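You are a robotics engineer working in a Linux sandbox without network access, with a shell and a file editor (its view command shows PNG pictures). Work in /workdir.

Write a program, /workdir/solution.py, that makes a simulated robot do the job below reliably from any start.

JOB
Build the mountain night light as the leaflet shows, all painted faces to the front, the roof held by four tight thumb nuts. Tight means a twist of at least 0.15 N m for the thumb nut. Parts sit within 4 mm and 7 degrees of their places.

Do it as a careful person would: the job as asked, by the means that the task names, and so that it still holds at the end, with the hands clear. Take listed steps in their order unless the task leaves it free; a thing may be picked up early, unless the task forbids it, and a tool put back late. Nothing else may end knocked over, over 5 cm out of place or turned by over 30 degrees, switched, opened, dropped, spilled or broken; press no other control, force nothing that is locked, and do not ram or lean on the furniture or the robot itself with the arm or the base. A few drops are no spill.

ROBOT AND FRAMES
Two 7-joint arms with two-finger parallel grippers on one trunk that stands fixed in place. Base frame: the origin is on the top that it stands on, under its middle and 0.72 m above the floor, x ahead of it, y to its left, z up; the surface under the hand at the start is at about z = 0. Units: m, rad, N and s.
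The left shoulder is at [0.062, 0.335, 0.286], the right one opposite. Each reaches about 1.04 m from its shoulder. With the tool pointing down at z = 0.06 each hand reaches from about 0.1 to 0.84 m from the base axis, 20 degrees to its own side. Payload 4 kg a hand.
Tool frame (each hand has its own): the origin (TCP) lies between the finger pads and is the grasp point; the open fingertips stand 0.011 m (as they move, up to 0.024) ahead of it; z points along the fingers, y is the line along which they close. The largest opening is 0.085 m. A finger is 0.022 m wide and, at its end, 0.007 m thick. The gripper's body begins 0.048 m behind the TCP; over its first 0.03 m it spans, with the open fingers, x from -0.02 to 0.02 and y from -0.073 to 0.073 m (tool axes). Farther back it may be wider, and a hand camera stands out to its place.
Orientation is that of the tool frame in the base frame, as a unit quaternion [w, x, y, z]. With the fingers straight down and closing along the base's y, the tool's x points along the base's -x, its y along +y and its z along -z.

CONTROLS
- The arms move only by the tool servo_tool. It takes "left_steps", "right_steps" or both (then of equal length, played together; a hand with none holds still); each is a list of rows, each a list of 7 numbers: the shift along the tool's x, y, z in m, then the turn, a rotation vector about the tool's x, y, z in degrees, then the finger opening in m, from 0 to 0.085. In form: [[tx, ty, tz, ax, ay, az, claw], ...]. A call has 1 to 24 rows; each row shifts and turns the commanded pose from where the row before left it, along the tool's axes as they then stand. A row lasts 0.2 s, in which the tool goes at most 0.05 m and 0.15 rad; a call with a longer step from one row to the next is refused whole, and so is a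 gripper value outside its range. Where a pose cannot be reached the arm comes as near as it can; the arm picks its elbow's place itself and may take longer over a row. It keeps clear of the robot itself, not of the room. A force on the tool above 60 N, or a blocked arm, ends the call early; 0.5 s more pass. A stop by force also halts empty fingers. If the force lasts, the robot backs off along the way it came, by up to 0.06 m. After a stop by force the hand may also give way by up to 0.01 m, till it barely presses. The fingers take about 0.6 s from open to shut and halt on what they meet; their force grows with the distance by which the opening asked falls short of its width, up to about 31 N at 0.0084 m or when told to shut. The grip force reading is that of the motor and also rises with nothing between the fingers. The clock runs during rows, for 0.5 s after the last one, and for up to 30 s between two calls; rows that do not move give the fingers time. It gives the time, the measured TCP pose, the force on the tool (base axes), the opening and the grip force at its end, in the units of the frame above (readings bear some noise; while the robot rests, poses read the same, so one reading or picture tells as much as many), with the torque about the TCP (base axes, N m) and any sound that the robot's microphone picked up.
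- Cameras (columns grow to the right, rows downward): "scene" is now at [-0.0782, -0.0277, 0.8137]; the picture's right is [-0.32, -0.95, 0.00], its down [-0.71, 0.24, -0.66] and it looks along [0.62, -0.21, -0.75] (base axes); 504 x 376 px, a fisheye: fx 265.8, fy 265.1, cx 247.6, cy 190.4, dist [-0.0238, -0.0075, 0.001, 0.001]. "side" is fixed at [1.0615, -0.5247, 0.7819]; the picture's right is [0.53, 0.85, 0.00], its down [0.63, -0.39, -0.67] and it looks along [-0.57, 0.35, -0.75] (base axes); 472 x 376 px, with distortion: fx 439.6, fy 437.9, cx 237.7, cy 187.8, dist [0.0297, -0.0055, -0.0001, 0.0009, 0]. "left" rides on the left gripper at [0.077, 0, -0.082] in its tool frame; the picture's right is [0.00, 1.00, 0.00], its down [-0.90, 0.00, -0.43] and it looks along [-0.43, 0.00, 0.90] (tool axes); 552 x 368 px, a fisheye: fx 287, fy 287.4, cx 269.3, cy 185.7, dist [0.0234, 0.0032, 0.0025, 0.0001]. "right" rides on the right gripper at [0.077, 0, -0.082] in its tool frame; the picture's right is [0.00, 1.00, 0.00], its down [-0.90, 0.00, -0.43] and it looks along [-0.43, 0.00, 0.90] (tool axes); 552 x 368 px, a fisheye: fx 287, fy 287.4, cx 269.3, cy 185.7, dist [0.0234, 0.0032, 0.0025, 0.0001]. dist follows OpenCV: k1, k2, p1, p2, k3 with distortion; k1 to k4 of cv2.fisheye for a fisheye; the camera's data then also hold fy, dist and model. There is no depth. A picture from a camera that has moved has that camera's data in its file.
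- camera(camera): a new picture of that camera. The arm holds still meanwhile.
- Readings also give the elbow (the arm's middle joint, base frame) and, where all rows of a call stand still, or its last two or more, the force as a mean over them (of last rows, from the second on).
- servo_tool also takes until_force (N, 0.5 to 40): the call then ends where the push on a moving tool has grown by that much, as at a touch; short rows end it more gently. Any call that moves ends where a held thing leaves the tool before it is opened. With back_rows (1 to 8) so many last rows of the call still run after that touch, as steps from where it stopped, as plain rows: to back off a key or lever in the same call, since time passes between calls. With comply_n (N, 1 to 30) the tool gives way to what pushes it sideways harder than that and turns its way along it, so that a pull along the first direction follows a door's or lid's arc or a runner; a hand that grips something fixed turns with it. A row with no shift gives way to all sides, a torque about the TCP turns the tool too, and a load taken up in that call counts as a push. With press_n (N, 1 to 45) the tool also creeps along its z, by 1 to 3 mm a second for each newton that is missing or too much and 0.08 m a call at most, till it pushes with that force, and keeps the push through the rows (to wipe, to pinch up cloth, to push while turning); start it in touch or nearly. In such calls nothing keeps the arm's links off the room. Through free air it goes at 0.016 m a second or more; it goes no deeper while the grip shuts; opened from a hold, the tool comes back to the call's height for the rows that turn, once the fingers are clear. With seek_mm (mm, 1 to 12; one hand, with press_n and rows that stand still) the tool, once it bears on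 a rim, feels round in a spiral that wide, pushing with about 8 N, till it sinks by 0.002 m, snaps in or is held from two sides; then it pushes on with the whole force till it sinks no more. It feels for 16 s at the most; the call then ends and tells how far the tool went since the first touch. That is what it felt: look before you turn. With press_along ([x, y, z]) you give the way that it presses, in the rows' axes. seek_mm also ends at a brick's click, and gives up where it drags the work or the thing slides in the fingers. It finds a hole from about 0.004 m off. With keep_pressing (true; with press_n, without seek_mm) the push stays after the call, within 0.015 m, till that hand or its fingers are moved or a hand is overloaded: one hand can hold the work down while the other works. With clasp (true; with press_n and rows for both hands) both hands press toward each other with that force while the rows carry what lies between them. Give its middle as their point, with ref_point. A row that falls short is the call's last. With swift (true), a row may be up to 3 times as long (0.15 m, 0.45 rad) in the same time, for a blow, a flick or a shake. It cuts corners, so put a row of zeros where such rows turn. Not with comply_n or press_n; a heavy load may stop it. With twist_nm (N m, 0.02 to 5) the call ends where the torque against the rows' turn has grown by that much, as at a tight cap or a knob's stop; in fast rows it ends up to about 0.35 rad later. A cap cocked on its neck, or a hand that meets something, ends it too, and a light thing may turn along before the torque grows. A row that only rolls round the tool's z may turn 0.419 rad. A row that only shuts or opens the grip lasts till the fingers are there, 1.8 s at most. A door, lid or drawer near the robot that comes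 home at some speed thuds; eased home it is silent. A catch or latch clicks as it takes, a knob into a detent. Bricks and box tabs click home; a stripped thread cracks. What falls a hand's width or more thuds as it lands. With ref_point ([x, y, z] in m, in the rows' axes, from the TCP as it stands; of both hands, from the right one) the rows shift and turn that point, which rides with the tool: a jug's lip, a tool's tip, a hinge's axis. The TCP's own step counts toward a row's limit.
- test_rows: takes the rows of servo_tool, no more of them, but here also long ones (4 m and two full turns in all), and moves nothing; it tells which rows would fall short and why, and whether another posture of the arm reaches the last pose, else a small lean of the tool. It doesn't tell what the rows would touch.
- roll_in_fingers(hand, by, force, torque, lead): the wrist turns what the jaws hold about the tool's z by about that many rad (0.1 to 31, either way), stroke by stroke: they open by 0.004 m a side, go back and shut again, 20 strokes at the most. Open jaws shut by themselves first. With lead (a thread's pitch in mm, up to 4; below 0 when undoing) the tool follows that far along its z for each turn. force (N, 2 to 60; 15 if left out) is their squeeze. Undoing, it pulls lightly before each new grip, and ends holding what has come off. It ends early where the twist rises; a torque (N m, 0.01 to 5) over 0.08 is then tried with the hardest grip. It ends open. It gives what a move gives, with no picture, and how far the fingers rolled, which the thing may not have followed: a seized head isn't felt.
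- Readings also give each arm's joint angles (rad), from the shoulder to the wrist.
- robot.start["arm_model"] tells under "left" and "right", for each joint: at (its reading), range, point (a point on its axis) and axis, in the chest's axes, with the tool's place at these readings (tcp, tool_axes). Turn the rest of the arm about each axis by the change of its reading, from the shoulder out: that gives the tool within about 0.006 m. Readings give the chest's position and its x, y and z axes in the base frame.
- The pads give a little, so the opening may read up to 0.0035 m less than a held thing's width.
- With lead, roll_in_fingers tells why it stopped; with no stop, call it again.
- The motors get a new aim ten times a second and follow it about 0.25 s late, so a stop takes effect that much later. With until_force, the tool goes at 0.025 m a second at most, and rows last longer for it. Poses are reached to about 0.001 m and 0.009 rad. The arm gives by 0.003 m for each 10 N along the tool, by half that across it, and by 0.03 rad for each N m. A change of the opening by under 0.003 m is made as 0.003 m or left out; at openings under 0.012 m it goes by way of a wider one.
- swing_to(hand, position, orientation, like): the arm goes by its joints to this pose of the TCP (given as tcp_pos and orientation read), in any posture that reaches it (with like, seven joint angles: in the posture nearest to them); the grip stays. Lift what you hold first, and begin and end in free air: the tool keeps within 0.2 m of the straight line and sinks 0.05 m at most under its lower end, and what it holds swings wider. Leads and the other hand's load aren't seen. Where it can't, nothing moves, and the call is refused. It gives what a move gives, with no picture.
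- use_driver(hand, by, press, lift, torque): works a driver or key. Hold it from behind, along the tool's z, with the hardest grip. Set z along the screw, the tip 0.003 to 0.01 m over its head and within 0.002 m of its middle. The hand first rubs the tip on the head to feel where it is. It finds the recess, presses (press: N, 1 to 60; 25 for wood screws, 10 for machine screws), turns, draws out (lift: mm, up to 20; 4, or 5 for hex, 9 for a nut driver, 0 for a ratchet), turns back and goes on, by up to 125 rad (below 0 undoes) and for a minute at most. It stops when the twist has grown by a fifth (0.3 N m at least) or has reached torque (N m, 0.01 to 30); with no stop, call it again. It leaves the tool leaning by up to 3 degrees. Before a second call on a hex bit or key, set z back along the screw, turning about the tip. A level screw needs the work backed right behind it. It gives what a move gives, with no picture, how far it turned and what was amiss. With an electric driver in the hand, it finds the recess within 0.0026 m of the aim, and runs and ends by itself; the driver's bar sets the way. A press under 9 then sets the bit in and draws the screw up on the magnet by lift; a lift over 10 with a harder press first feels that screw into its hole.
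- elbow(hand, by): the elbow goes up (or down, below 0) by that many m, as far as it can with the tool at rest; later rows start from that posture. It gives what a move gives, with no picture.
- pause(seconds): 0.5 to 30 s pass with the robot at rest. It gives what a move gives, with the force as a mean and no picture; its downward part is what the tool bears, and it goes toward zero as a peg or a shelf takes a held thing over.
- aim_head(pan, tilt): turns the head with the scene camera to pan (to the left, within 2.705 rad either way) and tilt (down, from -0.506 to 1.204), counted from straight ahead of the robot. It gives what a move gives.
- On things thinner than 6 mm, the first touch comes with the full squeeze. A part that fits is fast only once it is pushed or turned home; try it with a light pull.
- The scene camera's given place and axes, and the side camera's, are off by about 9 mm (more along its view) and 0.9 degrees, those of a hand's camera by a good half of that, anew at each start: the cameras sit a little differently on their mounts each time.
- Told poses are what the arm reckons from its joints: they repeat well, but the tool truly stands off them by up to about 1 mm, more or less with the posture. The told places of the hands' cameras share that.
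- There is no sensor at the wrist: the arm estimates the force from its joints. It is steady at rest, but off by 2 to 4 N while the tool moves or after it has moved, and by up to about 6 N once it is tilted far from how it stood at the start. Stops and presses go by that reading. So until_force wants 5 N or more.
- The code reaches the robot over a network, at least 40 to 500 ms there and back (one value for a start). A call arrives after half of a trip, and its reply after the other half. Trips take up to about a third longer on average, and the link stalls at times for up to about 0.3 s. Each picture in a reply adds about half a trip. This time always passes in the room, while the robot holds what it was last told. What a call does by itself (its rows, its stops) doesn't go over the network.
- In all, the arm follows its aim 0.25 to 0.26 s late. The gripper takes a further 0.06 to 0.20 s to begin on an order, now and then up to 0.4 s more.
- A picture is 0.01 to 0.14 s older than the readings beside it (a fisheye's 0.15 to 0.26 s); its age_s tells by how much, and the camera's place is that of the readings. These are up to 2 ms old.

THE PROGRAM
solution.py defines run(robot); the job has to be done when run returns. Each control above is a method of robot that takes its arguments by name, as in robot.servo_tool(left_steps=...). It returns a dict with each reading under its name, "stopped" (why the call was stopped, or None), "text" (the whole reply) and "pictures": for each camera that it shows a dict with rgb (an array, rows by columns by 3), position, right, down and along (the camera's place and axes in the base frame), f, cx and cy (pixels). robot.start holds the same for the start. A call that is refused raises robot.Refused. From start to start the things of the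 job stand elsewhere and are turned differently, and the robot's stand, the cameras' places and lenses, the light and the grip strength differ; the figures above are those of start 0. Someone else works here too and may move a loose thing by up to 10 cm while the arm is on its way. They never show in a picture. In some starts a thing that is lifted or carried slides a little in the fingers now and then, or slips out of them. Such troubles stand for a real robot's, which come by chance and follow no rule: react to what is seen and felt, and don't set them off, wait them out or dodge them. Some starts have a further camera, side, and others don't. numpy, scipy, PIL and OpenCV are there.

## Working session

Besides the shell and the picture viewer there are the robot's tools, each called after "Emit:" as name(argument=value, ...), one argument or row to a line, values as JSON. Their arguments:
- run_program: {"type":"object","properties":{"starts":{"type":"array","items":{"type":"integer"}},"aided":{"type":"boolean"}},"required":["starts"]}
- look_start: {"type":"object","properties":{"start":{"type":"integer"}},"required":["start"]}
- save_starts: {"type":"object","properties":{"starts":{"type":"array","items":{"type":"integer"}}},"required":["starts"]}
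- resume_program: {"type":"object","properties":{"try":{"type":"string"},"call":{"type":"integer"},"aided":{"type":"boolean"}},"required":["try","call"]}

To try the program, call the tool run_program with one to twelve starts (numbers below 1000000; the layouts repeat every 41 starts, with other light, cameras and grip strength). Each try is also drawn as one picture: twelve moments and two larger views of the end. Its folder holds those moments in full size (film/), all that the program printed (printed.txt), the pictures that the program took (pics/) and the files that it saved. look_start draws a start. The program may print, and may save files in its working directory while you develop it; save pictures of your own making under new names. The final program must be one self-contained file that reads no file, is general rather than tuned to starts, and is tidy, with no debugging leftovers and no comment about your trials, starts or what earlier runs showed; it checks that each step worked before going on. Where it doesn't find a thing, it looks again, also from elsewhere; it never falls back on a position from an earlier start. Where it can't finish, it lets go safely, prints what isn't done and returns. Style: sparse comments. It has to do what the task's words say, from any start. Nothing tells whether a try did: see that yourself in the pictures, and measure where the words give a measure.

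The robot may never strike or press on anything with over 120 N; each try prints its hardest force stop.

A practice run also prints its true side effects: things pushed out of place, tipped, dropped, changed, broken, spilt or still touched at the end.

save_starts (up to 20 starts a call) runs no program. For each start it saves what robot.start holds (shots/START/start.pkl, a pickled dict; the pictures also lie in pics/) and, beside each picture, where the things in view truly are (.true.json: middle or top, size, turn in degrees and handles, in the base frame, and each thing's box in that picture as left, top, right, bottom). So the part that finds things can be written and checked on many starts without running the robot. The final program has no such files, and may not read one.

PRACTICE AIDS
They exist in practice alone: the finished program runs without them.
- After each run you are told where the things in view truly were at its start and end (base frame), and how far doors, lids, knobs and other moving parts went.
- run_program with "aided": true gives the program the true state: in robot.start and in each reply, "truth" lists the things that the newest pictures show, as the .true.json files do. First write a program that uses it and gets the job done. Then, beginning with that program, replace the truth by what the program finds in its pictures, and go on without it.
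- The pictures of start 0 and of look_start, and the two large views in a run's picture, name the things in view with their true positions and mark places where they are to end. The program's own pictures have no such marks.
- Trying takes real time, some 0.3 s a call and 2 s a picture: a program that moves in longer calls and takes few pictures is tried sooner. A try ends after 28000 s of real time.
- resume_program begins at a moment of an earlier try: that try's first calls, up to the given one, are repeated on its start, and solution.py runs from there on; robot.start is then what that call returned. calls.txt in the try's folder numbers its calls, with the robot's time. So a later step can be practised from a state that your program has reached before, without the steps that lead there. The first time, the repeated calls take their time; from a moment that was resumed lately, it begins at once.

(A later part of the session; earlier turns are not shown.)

```bash
cd /workdir && cat src/25_stray.py src/30_kit.py src/35_scene.py
```

```text
FACE = place(roll=90)


def slopes(picture):
    return np.array([cv2.Sobel(picture, cv2.CV_32F, 1, 0), cv2.Sobel(picture, cv2.CV_32F, 0, 1)]) / 8


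def likeness(rgb, tint):
    """How alike some colours are to a tint, which is the log of green over red and of blue over green."""
    off = np.diff(np.log(rgb + 10), axis=-1) - tint
    return np.exp(-0.5 * (off ** 2).sum(-1) / (0.08 + 0.2 * np.hypot(*tint)) ** 2)


class Relief:
    """The heights round a place, in millimetres, for each square millimetre."""

    def __init__(self, centre, radius):
        self.corner, self.size = centre[:2] / MM - radius, 2 * radius
        self.cells = np.dstack(np.meshgrid(*[np.arange(self.size) + 0.5] * 2)) + self.corner
        self.heights = np.zeros((self.size, self.size), np.float32)

    def index(self, points):
        i = (points[..., :2] / MM - self.corner).astype(int).clip(0, self.size - 1)
        return i[..., 1], i[..., 0]

    def add_floor(self, shots, tint, height):
        points = np.dstack([self.cells, np.full_like(self.heights, height)]) * MM
        votes = sum(likeness(shot.colours(points), tint) > 0.5 for shot in shots)
        self.heights = np.maximum(self.heights, height * cv2.medianBlur(np.float32(votes >= 2), 5))

    def add_box(self, box):
        local = (self.cells * MM - box.pose.p[:2]) @ box.pose.R[:2, :2]
        inside = ((local > box.low[:2]) & (local < box.high[:2])).all(-1)
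        self.heights[inside] = np.maximum(self.heights[inside], (box.pose.p[2] + box.high[2]) / MM)

    def add_points(self, points):
        np.maximum.at(self.heights, self.index(points), points[:, 2] / MM)

    def widened(self, millimetres):
        wider = copy(self)
        disc = cv2.getStructuringElement(cv2.MORPH_ELLIPSE, (2 * millimetres + 1,) * 2)
        wider.heights = cv2.dilate(self.heights, disc)
        return wider

    def under(self, points):
        """How far some points stand over it."""
        return points[..., 2] / MM - self.heights[self.index(points)]


def edge_cloud(shots, centre, radius):
    """Points on the edges round a place, at the heights at which the shots agree best."""
    area = Relief(centre, radius)
    coarse = area.cells[2::5, 2::5]
    pictures = [cv2.GaussianBlur(shot.rgb @ np.float32(OPPONENTS).T, (0, 0), 0.6) for shot in shots]
    best, crest = np.zeros_like(area.heights), np.zeros(area.heights.shape, bool)
    for z in np.arange(-6.0, 165.0):
        points = np.dstack([coarse, np.full(coarse.shape[:2], z)]) * MM
        signs = total = 0
        for shot, picture in zip(shots, pictures):
            uv = cv2.resize(np.float32(shot.project(points)), best.shape)
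            slope = np.dstack(slopes(cv2.remap(picture, uv, None, cv2.INTER_LINEAR, borderMode=cv2.BORDER_REPLICATE)))
            total = total + slope
            signs = signs + slope / np.sqrt(np.einsum("ijk,ijk->ij", slope, slope) + 36)[..., None]
        accord, strength = (np.sqrt(np.einsum("ijk,ijk->ij", v, v)) / len(shots) for v in (signs, total))
        support = cv2.GaussianBlur(accord ** 4, (0, 0), 1.5)
        better = support > best
        best[better], area.heights[better] = support[better], z
        crest[better] = ((accord > 0.7) & (strength > 0.8 * cv2.dilate(strength, None)))[better]
    points = np.c_[area.cells[crest], area.heights[crest]] * MM
    return points[KDTree(points).query_ball_point(points, 4 * MM, return_length=True) >= 7]


def frames(x, y):
    z = unit(np.cross(x, y))
    return np.stack([unit(x), np.cross(z, unit(x)), z], -1)


class Search:
    """Seeks a part's flat outline, in any attitude, in several shots. Poses are arrays of places and axes."""

    def __init__(self, shots, part, relief=None):
        self.shots, self.part, self.relief = shots, part, relief
        self.points, self.along, self.inward = (np.concatenate([getattr(edges, name) for edges in part.outline])
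                                                for name in ("points", "along", "up"))
        self.tensors = [np.dstack(doubled(*slopes(shot.rgb @ np.float32(OPPONENTS).T)).sum(-1)) for shot in shots]
        self.tints = [np.array([likeness(shot.rgb, tint) for tint in part.tints]) for shot in shots]
        self.random = np.random.default_rng(0)

    def ignore(self, points):
        for shot, tensor in zip(self.shots, self.tensors):
            mask = np.zeros(tensor.shape[:2], np.uint8)
            mask[shot.pixels(shot.project(points))] = 1
            tensor[cv2.dilate(mask, None, iterations=2) > 0] = 0

    def standing(self, seat):
        """The score and the pose of a sheet that stands, or leans a little, with its tab hidden in a seat."""
        poses = [seat * place(0, 0, -TAB / 2, roll=lean) * place(z=TAB / 2) * FACE for lean in np.arange(-9, 9.1, 0.5)]
        score = self.scores(np.array([pose.p for pose in poses]), np.array([pose.R for pose in poses]), 1.1, 90, 0.0)
        return score.max(), poses[score.argmax()] * FACE.inv()

    def scores(self, p, R, blur, count, lowest=-1.0):
        some = np.linspace(0, len(self.points), count, endpoint=False).astype(int)
        some = some[self.points[some, 1] >= lowest]
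        world, along, inward = (v[some] @ R.transpose(0, 2, 1) for v in (self.points, self.along, self.inward))
        world, total, weight = world + p[:, None], 0, 0
        for shot, tensor, tints in zip(self.shots, self.tensors, self.tints):
            field = cv2.GaussianBlur(tensor, (0, 0), blur)
            size = np.linalg.norm(field, axis=-1)
            field /= (0.5 * size + 0.5 * cv2.dilate(size, None) + 30)[..., None]
            facing = (unit(shot.eye.p - p) * R[:, :, 2]).sum(1, keepdims=True)
            near = world + (R[:, :, 2] * np.sign(facing))[:, None] * self.part.rim / 2 * MM
            uv, ahead, inside = (shot.project(near + shift * MM) for shift in (0, along, 3 * inward))
            length = np.linalg.norm(ahead - uv, axis=-1) + 1e-9
            edge = np.maximum(-(doubled(*(ahead - uv).T).T * field[shot.pixels(uv)]).sum(-1), 0) / length
            tint = tints[(((facing > 0) & (self.points[some, 1] >= 0)).astype(int), *shot.pixels(inside))]
            clear = np.minimum(abs(facing) / 0.3, 1)
            total, weight = total + clear * edge * (0.3 + 0.7 * tint), weight + clear * length + 0.05
        if self.relief:
            total = total * np.clip((self.relief.under(world) - 2 * abs(R[:, 2, 2:])) / 3 + 1.1, -1, 1)
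        return total.sum(1) / weight.sum(1)

    def guesses(self, cloud, odds, count):
        """Poses that lay some edge of the outline along some edge of the cloud."""
        random = self.random
        first, second = random.choice(len(cloud), (2, count), p=odds / odds.sum())
        on = random.integers(len(self.points), size=count)
        signs = random.choice([-1, 1], (2, count, 1))
        ways = np.array([np.linalg.svd(cloud[near] - cloud[near].mean(0))[2][0]
                         for near in KDTree(cloud).query_ball_point(cloud, 7 * MM)])[first]
        planes = unit(np.array([cloud[second] - cloud[first], np.cross(ways, [0, 0, 1]), 0 * ways + [0, 0, 1], 0 * ways]))
        across = np.choose(random.integers(4, size=(count, 1)), planes) + random.normal(0, 0.05, (count, 3))
        own = frames(self.along[on], np.cross([0, 0, 1], self.along[on]))
        R = frames(ways * signs[0], across * signs[1]) @ own.transpose(0, 2, 1)
        upper = self.points[on] + np.sign(R[:, 2]) * [0, 0, self.part.rim / 2 * MM]
        return cloud[first] - np.einsum("nij,nj->ni", R, upper), R

    def best(self, p, R):
        """Breeds better poses from the best of some guesses; gives the winner's score and pose."""
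        order = np.argsort(-np.concatenate([self.scores(p[n:n + 5000], R[n:n + 5000], 2.2, 30)
                                            for n in range(0, len(p), 5000)]))
        middle, radius = self.points.mean(0), self.points.std(0).max()
        for keep, stride, blur in ((400, 2.5, 2.2), (300, 2, 2.2), (200, 1.5, 1.6), (150, 1.5, 1.6), (100, 1, 1.1),
                                   (60, 1, 1.1), (40, 0.7, 0.8), (20, 0.5, 0.8), (12, 0.4, 0.8), (8, 0.3, 0.8)):
            brood = min(10000 // keep, 200)
            p, R = (np.repeat(v[order[:keep]], brood, 0) for v in (p, R))
            noise = self.random.normal(0, stride * MM, (len(p), 6)) * (np.arange(len(p)) % brood > 0)[:, None]
            turned = Rotation.from_rotvec(noise[:, 3:] / radius).as_matrix() @ R
            p, R = p + noise[:, :3] + (R - turned) @ middle, turned
            score = self.scores(p, R, blur, 50).reshape(-1, brood)
            order = (score.argmax(1) + brood * np.arange(len(score)))[np.argsort(-score.max(1))]
        return score.max(), Pose(p[order[0]], R[order[0]]) * FACE.inv()


# The kit, in millimetres. Each thing's frame has x along its length, y to the back and z up.
MAT_TOP, RACK_TOP, BASE_TOP = 8.0, 20.0, 34.0
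TAB, SHEET = 12.0, 4.0
PILLAR_TOP, ROOF_TOP, ROD_TOP, NUT_TOP = 100.0, 105.0, 116.0, 119.0
RODS = [(-78, 58), (78, 58), (-78, -58), (78, -58)]
SLOTS = {"title plate": (0, -60, 50, 3.6), "pine": (-42, -39, 11, 3.6), "tent": (0, -39, 16, 3.6),
         "cabin": (40, -39, 20, 3.6), "forest": (0, -18, 62, 3.6), "hill": (0, 2, 74, 3.6),
         "mountain": (0, 22, 86, 3.6), "light bar": (0, 40.5, 90.5, 15.4), "sky": (0, 59, 98, 3.6),
         "left screen": (-78, 0, 3.6, 56), "right screen": (78, 0, 3.6, 56)}
WOOD, WHITE, MAT, LED = (-0.15, -0.3), (0.0, 0.0), (0.1, 0.03), (-0.15, -0.7)


def base_model(filled=()):
    slots = [rectangle(LIGHT, x, y, 0, a, b, dark=True) for name, (x, y, a, b) in SLOTS.items() if name not in filled]
    return [*slots, rectangle(WARM, 0, 0, 0, 180, 140, spacing=3.0, margin=4.0)]


def roof_model(z=0.0):
    return [rectangle(WARM, 0, 0, z, 180, 140, spacing=3.0, margin=4.0),
            rectangle(LIGHT, 0, 0, z + 22, 70, 14, margin=3.0)]


def grip(x=0.0, z=0.0, lean=0.0, yaw=0.0):
    """The tool's pose on a part, with the fingertips at x, z. A positive lean raises the camera."""
    return place(x, 0, z, yaw, -lean) * DOWN * place(z=-TIP)


def grips(x, z, leans=LEANS, yaws=(0, 180)):
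    return [grip(x, z, lean, yaw) for yaw in yaws for lean in leans]


def side_grips(spans, depth, sides=(0, 180)):
    """Grips for a part that lies, with their widths. A span is its middle's x and z, its width and its slant."""
    return [(place(x, 0, z, side) * FACE * place(z=depth / 2 - tip_at(width), yaw=slant + turn), width)
            for x, z, width, slant in spans for side in sides for turn in (0, 180)]


class Thing:
    """Something that is found by the edges on its top. It looks the same after a turn of `symmetry` degrees."""

    def __init__(self, name, size, model, symmetry=180, floor=MAT_TOP, height=0.0):
        length, depth, self.hang = size
        self.name, self.model, self.symmetry, self.top, self.height = name, model, symmetry, floor + self.hang, height
        self.box = (-length / 2, -depth / 2, -self.hang), (length / 2, depth / 2, height)
        self.pose, self.spots, self.load = None, [], {}

    def blockers(self, pose):
        return [Box(pose * seat, *part.box) for seat, part in self.load.values()]


class Part(Thing):
    """Something that is carried by one of its `holds`, on which the jaws read `width`.

    Once it has fallen over, it is found by its `outline` and its `tints` and taken by one of its `pinches`.
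    """

    def __init__(self, name, size, model, width, holds, outline=(), tints=(WOOD, WOOD), pinches=(), **more):
        super().__init__(name, size, model, **more)
        self.width, self.holds, self.outline, self.tints, self.pinches = width, holds, outline, tints, list(pinches)
        self.rim = width if self.symmetry else 0.0


class Sheet(Part):
    """A part with a tab. Its frame lies in the middle of its shoulder."""

    def __init__(self, name, rack, stall, paint, skyline, holds, spans, windows=()):
        x, y, length, width = SLOTS[name]
        self.rack, self.stall, self.slot = rack, place(*stall), place(x, y, yaw=0 if length > width else 90)
        (half, height), tab = np.max(skyline, 0), max(length, width) / 2
        foot = [(half, 0), (tab, 0), (tab, -11.2), (-tab, -11.2), (-tab, 0), (-half, 0)]
        outline = [lines(ANY, corners + corners[:1]) for corners in (skyline + foot, *windows)]
        pinches = side_grips(spans, SHEET)
        for point, inward in zip(outline[0].points[3::7] / MM, outline[0].up[3::7]):
            lean = np.degrees(np.arctan2(inward[0], -inward[1]))
            pinches += [(grip(*(point + 11 * inward)[:2], lean + more) * place(yaw=turn), SHEET)
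                        for more in (0, 30, -30) for turn in (0, 180)]
        super().__init__(name, (2 * half, 2 * SHEET, TAB), (), SHEET, holds, outline, (WOOD, paint), pinches,
                         height=height)
        rack.load[name] = self.stall, self


class Kit:
    def __init__(self):
        holes = [circle(WARM, x, y, 0, 7.2, dark=True, count=12) for x, y in RODS]
        lights = [circle(BLUE, x, 0, 0, 6, dark=True, count=10) for x in (-34, -17, 0, 17, 34)]
        self.base = Thing("base", (180, 140, 26), base_model(), 360)
        self.racks = panels, figures = (
            Thing("panel rack", (130.5, 256, 12), [rectangle(WARM, 0, 0, 0, 130.5, 256, spacing=3.0, margin=3.0)]),
            Thing("figure rack", (164, 28, 12), [rectangle(WARM, 0, 0, 0, 164, 28, margin=2.0)]))
        self.bar = Part(
            "light bar", (90, 15, 26), [rectangle(BLUE, 0, 0, 0, 89.5, 15, margin=2.5), *lights],
            15, grips(8, -9, (8, 12), (0,)) + [grip(-8, -9, 8, 180)], [rectangle(ANY, 0, -13, 0, 90, 26)],
            (WHITE, WHITE), side_grips([(x, -13, 26, 0) for x in (-26, 26, -38, 38)], 12))
        self.pillar = Part(
            "pillar", (16, 16, 100), [circle(LIGHT, 0, 0, 0, 7.0, dark=True, count=16), circle(WARM, 0, 0, 0, 16)],
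            16, grips(0, -18, yaws=(0,)), [rectangle(ANY, 0, -50, 0, 17, 100)],
            pinches=side_grips([(0, z, 16, 90) for z in (-60, -72, -85, -45)], 12, range(0, 360, 20)), symmetry=0)
        self.roof = Part("roof", (180, 140, 5), roof_model() + holes, 14, grips(0, 5, yaws=(0,)),
                         floor=RACK_TOP, height=22)
        self.nut = Part(
            "nut", (24, 24, 14), [circle(WARM, 0, 0, 0, 6.8, dark=True, count=16), circle(WARM, 0, 0, 0, 22.4, count=32)],
            22.7, [grip(0, abs(lean) / 8 - 11.5, lean, yaw) for lean in LEANS for yaw in (0, 30, -30, 60, -60, 90, -90)],
            symmetry=0)
        screen = (WOOD, [(-45, 98), (45, 98)], grips(0, 72),
                  [(x, z, 10.5, 90) for x in (-13, 13, -39.5, 39.5) for z in (45, 32)],
                  [[(x - 8, 16), (x + 8, 16), (x + 8, 75), (x - 8, 75)] for x in (-26, 0, 26)])
        self.sheets = [
            Sheet("title plate", panels, (0, -113), WHITE, [(-50, 16), (50, 16)],
                  [grip(side * x, z, lean, yaw) for side, yaw in ((1, 0), (-1, 180))
                   for x, z, lean in ((18, 5.5, 13), (26, 6, 16), (32, 6, 18), (38, 6.5, 22))],
                  [(-13, 2, 27.5, 0), (13, 2, 27.5, 0), (-39, 8, 16, 0), (39, 8, 16, 0)]),
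            Sheet("pine", figures, (-60, 0), (0.33, -0.72), [(-9, 10), (0, 42), (9, 10)],
                  grips(0, 18, (-4, 4, -6, 6)), [(0, -1, 18, 90), (0, -13, 11, 90)]),
            Sheet("tent", figures, (-2, 0), (-0.42, -0.56), [(-14, 4), (0, 30), (14, 4)],
                  grips(0, 14, (4, -4)), [(0, -3, 28, 90), (0, -13, 16, 90)]),
            Sheet("cabin", figures, (58, 0), (-0.9, -0.22), [(-12, 19), (0, 31), (12, 19)],
                  grips(0, 16, (6, -6, 8, -8)), [(0, -1, 24, 90), (0, -13, 20, 90)]),
            Sheet("forest", panels, (0, -76), (0.3, -0.27),
                  [(-64, 16), (-62, 16), (-51, 46), (-41, 16), (-31, 38), (-23, 16), (41, 16), (50, 42), (59, 16),
                   (64, 16)],
                  grips(-21, 6, (0, 4, -4)) + [grip(-22 - lean / 5, 7 + lean / 10, lean, 180) for lean in range(8, 25, 4)],
                  [(18, 2, 27.5, 0), (26, 2, 27.5, 0)]),
            Sheet("hill", panels, (0, -39), (0.45, -0.05), [(-64, 24), (-42, 38), (-16, 30), (30, 56), (64, 30)],
                  grips(15, 30), [(-19, 11.5, 46, 0), (-50, 19, 38, 0)]),
            Sheet("mountain", panels, (0, -2), (-0.2, 0.5), [(-64, 45), (-26, 80), (4, 53), (25, 63), (64, 35)],
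                  grips(-24, 58), [(8, 24, 71, 0), (25, 26, 74, 0)]),
            Sheet("sky", panels, (0, 35), (0.15, 0.07), [(-64, 98), (64, 98)], grips(0, 72), []),
            Sheet("left screen", panels, (0, 74), *screen),
            Sheet("right screen", panels, (0, 113), *screen)]
        self.loose = [*self.racks, self.bar, self.pillar, self.roof, self.nut]


PALM = (((-20, -44, -80), (20, 44, -14)), ((-14, -67, -95), (14, 67, -45)), ((-38, -40, -250), (38, 40, -90)),
        ((37, -19, -135), (97, 19, -80)), ((-56, -25, -135), (-37, 25, -80)))
FINGER = [lines(LIGHT, [(-7, 34), (-7, 5), (7, 5), (7, 34)], 7.0, 1.0),
          lines(ANY, [(-10.8, 34), (-10.8, 2), (-8, -1), (8, -1), (10.8, 2), (10.8, 34)], 5.0, 1.0),
          circle(LIGHT, 0, 23, 13, 2.8, dark=True, count=10)]


def hand(opening):
    """The hand as boxes in the tool's frame."""
    boxes, tip = list(PALM), tip_at(opening)
    for side in (1, -1):
        for breadth, thickness, back in ((11, 6.5, 0), (11, 13, 7), (14, 31, 37)):
            low, high = sorted((side * opening / 2, side * (opening / 2 + thickness)))
            boxes.append(((-breadth, low, tip - 60), (breadth, high, tip - back)))
    return boxes


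@cache
def hand_points(opening):
    grids = [np.meshgrid(*[np.linspace(a, b, int((b - a) / 7) + 2) for a, b in zip(*box)]) for box in hand(opening)]
    faces = [np.stack(grid, -1).take([0, -1], axis).reshape(-1, 3) for grid in grids for axis in range(3)]
    return np.unique(np.vstack(faces), axis=0) * MM


def gap(pose, points, boxes=PALM):
    """The distances in millimetres from some points to the nearest of some boxes."""
    points = pose.inv()(points) / MM
    return np.min([np.linalg.norm(points - np.clip(points, low, high), axis=1) for low, high in boxes], 0)


def post(x, y, top, radius):
    """Points on an upright cylinder."""
    return np.array([(x + radius * np.cos(a), y + radius * np.sin(a), z)
                     for a in np.arange(8) * np.pi / 4 for z in np.arange(top, 20, -8.0)]) * MM


class Scene(Kit):
    """Where the kit's things are, as the camera of the arm at work sees them."""

    def __init__(self, robot):
        super().__init__()
        self.arm, self.idle = Arm(robot, "right"), Arm(robot, "left")
        self.posts = np.vstack([post(*rod, ROD_TOP, 3) for rod in RODS])

    def find_base(self):
        for x, y, yaw in ((480, -100, 0), (420, -250, 0), (420, 20, 30), (340, -100, 0), (600, -120, 0)):
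            spot = place(x, y, BASE_TOP, yaw)
            shot = self.arm.look_at(spot, 400, (15, 20, 25))
            for _, guess in candidates([shot], self.base.model, spot, 220, np.arange(0, 360, 3.0)):
                fit = Fit([shot], self.base.model, guess, (4, 4, 6, 1, 1, 3))
                if fit.share > 0.7 and fit.expected.sum() > 400:
                    self.base.pose = place(*fit.pose.p[:2] / MM, BASE_TOP, fit.pose.yaw)
                    return
        raise Trouble("the base is not in sight")

    def place_camera(self):
        middle = self.base.pose.yaw + self.arm.slack(self.base.pose)
        shots, guesses = [], []
        for yaw, lean, swing, height in ((0, 0, -14, 290), (-90, 10, -10, 250), (-45, -12, -30, 250),
                                         (45, 20, 10, 250), (90, 10, -10, 250)):
            spot = place(*self.base.pose.p / MM, middle + yaw)
            shot = self.arm.look_at(spot * place(-height * np.tan(np.radians(swing))), height, (lean,))
            for _, guess in candidates([shot], self.base.model, self.base.pose, 130, np.arange(-45, 46, 3.0), 1):
                fit = Fit([shot], self.base.model, guess, (4, 4, 6, 1, 1, 3))
                if fit.share > 0.6:
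                    shots.append(shot)
                    guesses.append(fit.pose)
        if len(shots) < 4:
            raise Trouble("the base was seen too seldom to place the camera")
        mount, pose, error = calibrate(shots, self.base.model, guesses, BASE_TOP)
        log("calibrated", self.arm.side, len(shots), error, show(mount), show(pose))
        if error > 0.25:
            raise Trouble("the pictures of the base disagree")
        self.arm.mount, self.base.pose = mount, pose

    def look_round(self, turn):
        """Pictures of the whole mat, from other places at each turn."""
        x, y = ((0, -20), (-40, -120), (40, 60))[turn]
        return [self.arm.look_at(self.base.pose * place(along + x, y), 330, (15, 20, 25))
                for along in (-210, -30, 130, 270)]

    def search(self, thing, shots, levels=(0.0,)):
        """Notes the places where some pictures seem to show a thing, the likeliest first."""
        yaws = np.arange(-thing.symmetry / 2, thing.symmetry / 2, 3.0) if thing.symmetry else [0.0]
        thing.spots = []
        for level in levels:
            around, found = self.base.pose.at_height((thing.top + level) * MM), []
            for _, guess in candidates(shots, thing.model, around, 450, yaws, 3 if thing.symmetry else 10):
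                fit = Fit(shots, thing.model, guess, (3, 3, 0, 0, 0, 3 * bool(thing.symmetry)), thing.blockers(guess))
                x, y, _ = (self.base.pose.inv() * fit.pose).p / MM
                log("  search", thing.name, _, show(self.base.pose.inv() * fit.pose), fit.share, fit.good, fit.expected)
                if fit.shows(0.55) and (abs(x) > 95 or abs(y) > 75):
                    alike = not thing.symmetry and fit.share > 0.87
                    found.append(((-1, np.hypot(x, y)) if alike else (-fit.share, 0), fit.pose))
            thing.spots += [pose for _, pose in sorted(found, key=lambda entry: entry[0])]

    def refit(self, thing, shot, share=0.6):
        """Corrects a thing's pose by a picture and tells whether the thing is there."""
        blockers = thing.blockers(thing.pose)
        fit = Fit([shot], thing.model, thing.pose, (2, 2, 0.3, 0, 0, 1.0 * bool(thing.symmetry)), blockers)
        log("  refit", thing.name, show(thing.pose.inv() * fit.pose)[:4], fit.share, fit.expected.sum())
        if fit.share < share or fit.expected.sum() < 30:
            return False
        shift, turn = apart(thing.pose, fit.pose)
        if thing is self.base and shift < 1.0 and turn < 0.5:
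            fit = Fit([shot], thing.model, thing.pose, (0.12, 0.12, 0.1, 0, 0, 0.03), blockers, (2.5, 1.8))
        thing.pose = fit.pose.at_height(thing.pose.p[2])
        return bool(thing.symmetry) or fit.shows(share)

    def locate(self, thing, over=Pose(), height=270, turns=3):
        """Finds a thing with a look from straight above, and looks round for it if it is not where expected."""
        for turn in range(turns + 1):
            while thing.pose or thing.spots:
                thing.pose = thing.pose or thing.spots.pop(0)
                if self.refit(thing, self.arm.look_at(thing.pose * over, height)):
                    return
                thing.pose = None
            if turn < turns:
                self.search(thing, self.look_round(turn), (0, -8, 12, -12) if turn else (0,))
        raise Missing(f"the {thing.name} is not in sight")

    def find_base_again(self):
        shot = self.arm.look_at(self.base.pose * place(30), 420)
        last = self.base.pose
        for _, self.base.pose in candidates([shot], self.base.model, last, 130, np.arange(-45, 46, 3.0)):
            if self.refit(self.base, shot, 0.5):
                return
        self.base.pose = last
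        raise Missing("the base is not in sight")

    def watch_base(self, look):
        """Corrects the base's pose by the picture that `look` takes of it, wherever it now stands."""
        if not self.refit(self.base, look()):
            self.find_base_again()
            if not self.refit(self.base, look(), 0.5):
                raise Trouble("the base is not clearly seen")

    def find_fallen(self, part, shots, centre):
        """The score and the pose of a part that lies anyhow near a place, and the relief of all else."""
        relief, rims = Relief(centre, 300), []
        relief.add_floor(shots, MAT, MAT_TOP)
        for thing in (self.base, *self.racks, self.roof):
            for pose in [thing.pose] if thing.pose else thing.spots[:1]:
                low, (x, y, _) = thing.box
                relief.add_box(Box(pose, low, (x, y, 0)))
                rims += [pose(rectangle(ANY, 0, 0, z, 2 * x, 2 * y, margin=0).points) for z in (0, -thing.hang)]
                for name, (seat, other) in thing.load.items():
                    if name != part.name:
                        relief.add_box(Box(pose * seat, *other.box))
        relief.add_points(self.base.pose(self.posts))
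        cloud = edge_cloud(shots, centre, 150)
        cloud = cloud[relief.widened(2).under(cloud) > 1.8]
        if len(cloud) < 10:
            return 0.0, None, relief
        search = Search(shots, part, relief)
        search.ignore(np.vstack(rims))
        score, pose = search.best(*search.guesses(cloud, np.exp(-np.hypot(*(cloud - centre).T[:2]) / 0.05), 60000))
        if part is self.bar:
            lights = np.array([edges.points.mean(0) for edges in part.model[1:]])
            pose = max((pose, pose * place(z=-part.hang) * DOWN),
                       key=lambda pose: sum(likeness(shot.colours(pose(lights)), LED).sum() for shot in shots))
        relief.add_points(cloud[(gap(pose, cloud, [part.box]) > 5) & (relief.widened(2).under(cloud) > 5)])
        log("  fallen", score, show(self.base.pose.inv() * pose), len(cloud))
        return score, pose, relief
```

```bash
cd /workdir && cat src/38_hands.py
```

```text
PECKS = [(0, 0), (0, 0), (-0.6, 0), (0.6, 0), (0, 0.6), (0, -0.6), (-0.6, 0.6), (0.6, -0.6), (-0.6, -0.6), (0.6, 0.6),
         (-1.3, 0), (1.3, 0), (0, 1.2), (0, -1.2)]
HEADROOM = 24.0


def leaning(tool):
    return np.degrees(np.arccos(np.clip(-tool.R[2, 2], -1, 1)))


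class Handler(Scene):
    """Takes parts, sets them in and gets back those that fall."""

    def __init__(self, robot):
        super().__init__(robot)
        self.source = None
        self.awkward = False
        self.mishaps = []

    def use(self, arm):
        if arm is self.idle:
            self.arm.park()
            self.arm, self.idle = self.idle, self.arm
            arm.travel(arm.within_reach((self.base.pose * DOWN).at_height(0.36)), 360)

    def effort(self, arm, hold, *poses, avoid=()):
        """How hard it is for an arm to reach a part's poses with some grip and keep clear of what is built."""
        tools, posts = [pose * hold for pose in poses], self.base.pose(self.posts)
        twist = max(abs(arm.turn_to(tool)[1]) for tool in tools)
        room = min(gap(tool, posts).min() for tool in tools)
        crowded = sum((abs(tools[0].inv()(other.p)[:2]) < [27 * MM, 45 * MM]).all() for other in avoid)
        return (max(map(arm.strain, tools)) + 3 * max(0.0, 6 - room) + 100 * (room < 1) + 30 * bool(crowded)
                + max(0.0, twist - 160) / 10)

    def choose(self, holds, *poses, avoid=()):
        efforts = [self.effort(self.arm, hold, *poses, avoid=avoid) for hold in holds]
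        log("  chose", show(holds[np.argmin(efforts)]), min(efforts))
        if min(efforts) > 60:
            raise Trouble("the hand cannot get at it")
        return holds[np.argmin(efforts)]

    def take(self, part, source, hold, seen=None):
        """Grips a part that stands, or leans as it was `seen` to, and lifts it free."""
        arm, start = self.arm, (seen or source) * hold
        clear = part.height + TIP - hold.p[2] / MM + 10
        arm.claw = (part.width + (16 if seen else 10)) * MM
        arm.travel(start.raised(clear + 8))
        arm.raise_elbow()
        arm.move(start.raised(clear))
        if all(arm.feel(source * hold, force, step=5) for force in (9, 12)):
            raise Trouble("the fingers met something")
        arm.grasp(part.width)
        x, _, z = hold.R.T @ ((source.inv() * arm.pose).p - hold.p) / MM
        tilt = rotvec(hold.R.T @ source.R.T @ arm.pose.R)[1]
        arm.part, arm.hold, self.source = part, hold * place(x, 0, z, pitch=np.degrees(tilt)), source
        arm.move(arm.aim.raised(24), step=8)
        self.dev_taken()

    def let_go(self):
        arm = self.arm
        arm.jaws(min(arm.width + 8, 85))
        arm.move(arm.aim.raised(max(arm.part.height + TIP - arm.hold.p[2] / MM, 10) + 10), step=10)

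    def put_down(self, pose):
        arm, tool = self.arm, pose * self.arm.hold
        arm.travel(tool.raised(HEADROOM), self.carrying_height())
        for force in (5, 7):
            if not arm.feel(tool.raised(-12), force) or self.height_over(tool) < 1.5:
                break
        self.let_go()

    def height_over(self, pose):
        return (self.arm.pose.p[2] - pose.p[2]) / MM

    def carrying_height(self):
        return BASE_TOP + ROD_TOP + HEADROOM + max(self.arm.part.hang + self.arm.hold.p[2] / MM, TIP)

    def bring(self, seat, rim):
        """Carries the held part over its seat on the base and gives the tool's pose with the part home."""
        arm, height = self.arm, self.carrying_height()

        def home():
            return self.base.pose * seat * arm.hold

        def look():
            arm.travel(home().at_height(height * MM), height)
            return arm.look()

        if arm.part not in (self.roof, self.nut):
            self.watch_base(look)
        arm.travel(home().at_height(height * MM), height)
        if rim + BASE_TOP + seat.p[2] / MM < ROD_TOP:
            arm.move(home().raised(rim + HEADROOM), step=20)
            self.refit(self.base, arm.look(), 0.8)
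        return home()

    def lower(self, home, rim, rest):
        """Feels the held part past a rim, down to `rest` mm over its seat, and tells whether it got there."""
        arm, threads = self.arm, self.arm.part is self.pillar
        for x, y in PECKS if self.mishaps or not arm.part.symmetry else PECKS[:6]:
            goal = Pose(home.p + self.base.pose.R @ [x * MM, y * MM, 0], home.R)
            arm.move(goal.at_height(arm.aim.p[2]))
            for force in (5, 8, 10):
                arm.feel(goal.raised(rest - 5), force)
                height = self.height_over(home)
                log("  entry", (x, y), force, (arm.pose.p - home.p) / MM @ self.base.pose.R, arm.force)
                if height < rest + 1.7:
                    return threads or height > rest - 2.5
                if abs(height - rim) < 1.5:
                    break
                arm.move(goal.raised(height + 1))
            arm.move(goal.raised(max(height, rim) + 3), step=4)
            if height > rim + 2 and not threads:
                break
        return False

    def insert(self, seat, rim, rest=0.0):
        """Sets the held part in, or else makes sure again of how it sits in the fingers."""
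        part = self.arm.part
        if self.lower(self.bring(seat, rim), rim, rest):
            return
        if part in self.sheets:
            self.inspect()
        else:
            self.stand_aside()
        raise Trouble("it does not go in")

    def aside(self, part):
        """A part's pose on the mat behind the base."""
        return self.base.pose * place(0, 118, part.top - BASE_TOP)

    def stand_aside(self):
        part = self.arm.part
        part.pose = self.aside(part) if part.outline else self.source
        self.put_down(part.pose)

    def inspect(self):
        """Shows the held sheet to the other hand's camera, to learn how it now sits in the fingers."""
        arm, eye = self.arm, self.idle
        spot = place(*self.base.pose.p[:2] / MM, self.carrying_height(), eye.rest.yaw)
        shown = min(((spot * place(yaw=side) * arm.hold).at_height(spot.p[2]) for side in (90, -90)),
                    key=lambda pose: abs(arm.turn_to(pose)[0]) + 100 * max(0.0, abs(arm.turn_to(pose)[1]) - 165))
        arm.travel(shown, shown.p[2] / MM)
        eye.claw = 85 * MM
        eye.travel(spot * place(220, 0, 90, pitch=40) * DOWN * SIGHT, 400)
        shots, tools = [], []
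        for shift in ((0, 0, 0), (0, 30, 60), (0, -30, 40)):
            arm.move(Pose(shown.p + spot.R @ shift * MM, shown.R))
            shots.append(eye.look())
            arm.read(eye.reply)
            tools.append(arm.pose)
        eye.park()
        self.dev_save(shots, tools)
        arm.hold = fit_in_hand(arm.part, arm.hold, shots, tools)

    def recover(self, part, seats=()):
        """Seeks a part that has gone astray and takes it the right way up."""
        places = [self.base.pose(np.array(spot) * MM) for spot in ((0, -90, 0), (-220, 0, 0), (0, 110, 0), (220, -40, 0))]
        for point in self.mishaps[::-1][:2] + places:
            shots = self.arm.look_closely(point)
            self.dev_save(shots, kind="drop", point=point)
            for seat in seats:
                score, seen = Search(shots, part).standing(seat)
                log("  standing", score, show(seat.inv() * seen))
                if score > 0.28:
                    self.take(part, seat, self.choose(part.holds, seat, seats[-1]), seen)
                    return
            score, pose, relief = self.find_fallen(part, shots, point)
            if score > 0.45:
                self.pick_up(part, pose, relief, seats[-1] if seats else self.aside(part))
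                return
        raise Missing(f"the {part.name} is not in sight")

    def pinch(self, tool, width, margin):
        """Closes the fingers on something whose place is only roughly known, with their tips on what it lies on."""
        arm, opening = self.arm, min(width + margin, 85)
        growth = tip_at(width) - tip_at(opening)
        arm.claw = opening * MM
        arm.travel(arm.within_reach(tool * place(z=-70)))
        arm.raise_elbow()
        arm.move(tool * place(z=-35), step=20)
        for force in (6, 9):
            if not arm.feel(tool * place(z=growth + 2), force, step=2):
                break
        depth = tool.inv()(arm.pose.p)[2] / MM - growth
        log("  pinch", depth, arm.force)
        if depth < -4:
            arm.move(tool * place(z=-50), step=10)
            raise Trouble("the fingers met something")
        arm.move(tool * place(z=depth - 0.3))
        arm.grasp(width, 4)

    def pick_up(self, part, pose, relief, seat):
        """Takes a fallen part by any grip that has room, and passes it from hand to hand if need be."""
        near, far, options = relief.widened(2), relief.widened(7), []
        for hold, width in [(hold, part.width) for hold in part.holds] + part.pinches:
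            tool, direct = pose * hold, hold in part.holds
            if leaning(tool) > 62:
                continue
            points = tool(np.vstack([hand_points(width), hand_points(width + 10)]))
            if near.under(points).min() > -3:
                cost = leaning(tool) / 2 + 20 * (far.under(points).min() < -3) + 30 * (not direct)
                options += [(cost + 3 * arm.strain(tool) + 5 * (direct == (arm is self.idle)), arm, hold, width)
                            for arm in (self.arm, self.idle) if arm.strain(tool) < 10]
        for _, arm, hold, width in sorted(options, key=lambda option: option[0]):
            direct = hold in part.holds and self.effort(arm, hold, seat) < 30
            meeting = None if direct else self.meeting(arm, part, hold, width, seat)
            if direct or meeting:
                break
        else:
            raise Trouble("the hand cannot get at it")
        log("  pick up", len(options), _, arm.side, direct, show(hold), width, show(pose * hold))
        self.use(arm)
        self.pinch(pose * hold, width, 10)
        arm.part, arm.hold, self.source, self.awkward = part, hold, pose, not direct
        arm.move(arm.aim * place(z=-15), arm.within_reach(arm.aim.raised(70)), step=8)
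        if meeting:
            self.hand_over(*meeting)

    def meeting(self, giver, part, pinch, width, seat):
        """A pose in the air and a proper grip with which the other hand can take a pinched part."""
        taker = self.arm if giver is self.idle else self.idle
        points, options = pinch(hand_points(width + 6)), []
        for hold in part.holds:
            give, take = pinch.R[:, 2], hold.R[:, 2]
            R = frames(taker.shoulder - giver.shoulder, (0, 0, -1)) @ frames(give - take, give + take + hold.R[:, 1] / 20).T
            pose = Pose((0.45, 0, 0.38) - R @ (pinch.p + hold.p) / 2, R)
            room, effort = gap(hold, points, hand(part.width + 16)).min(), self.effort(taker, hold, seat)
            if give @ take < 0.4 and room > 2.5 and effort < 40:
                options.append((effort - 3 * min(room, 8), pose, hold))
        return min(options, key=lambda option: option[0])[1:] if options else None

    def hand_over(self, pose, hold):
        giver, taker, part = self.arm, self.idle, self.arm.part
        giver.travel(pose * giver.hold, 380)
        giver.raise_elbow()
        self.arm, self.idle = taker, giver
        try:
            self.pinch(pose * hold * place(z=-2), part.width, 16)
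        except Trouble:
            self.arm, self.idle = giver, taker
            raise
        taker.part, taker.hold, self.awkward = part, hold, False
        giver.jaws(min(giver.width + 6, 85))
        giver.move(giver.aim * place(z=-20), step=5)
        giver.move(giver.aim * place(z=-90))
        giver.park()
```

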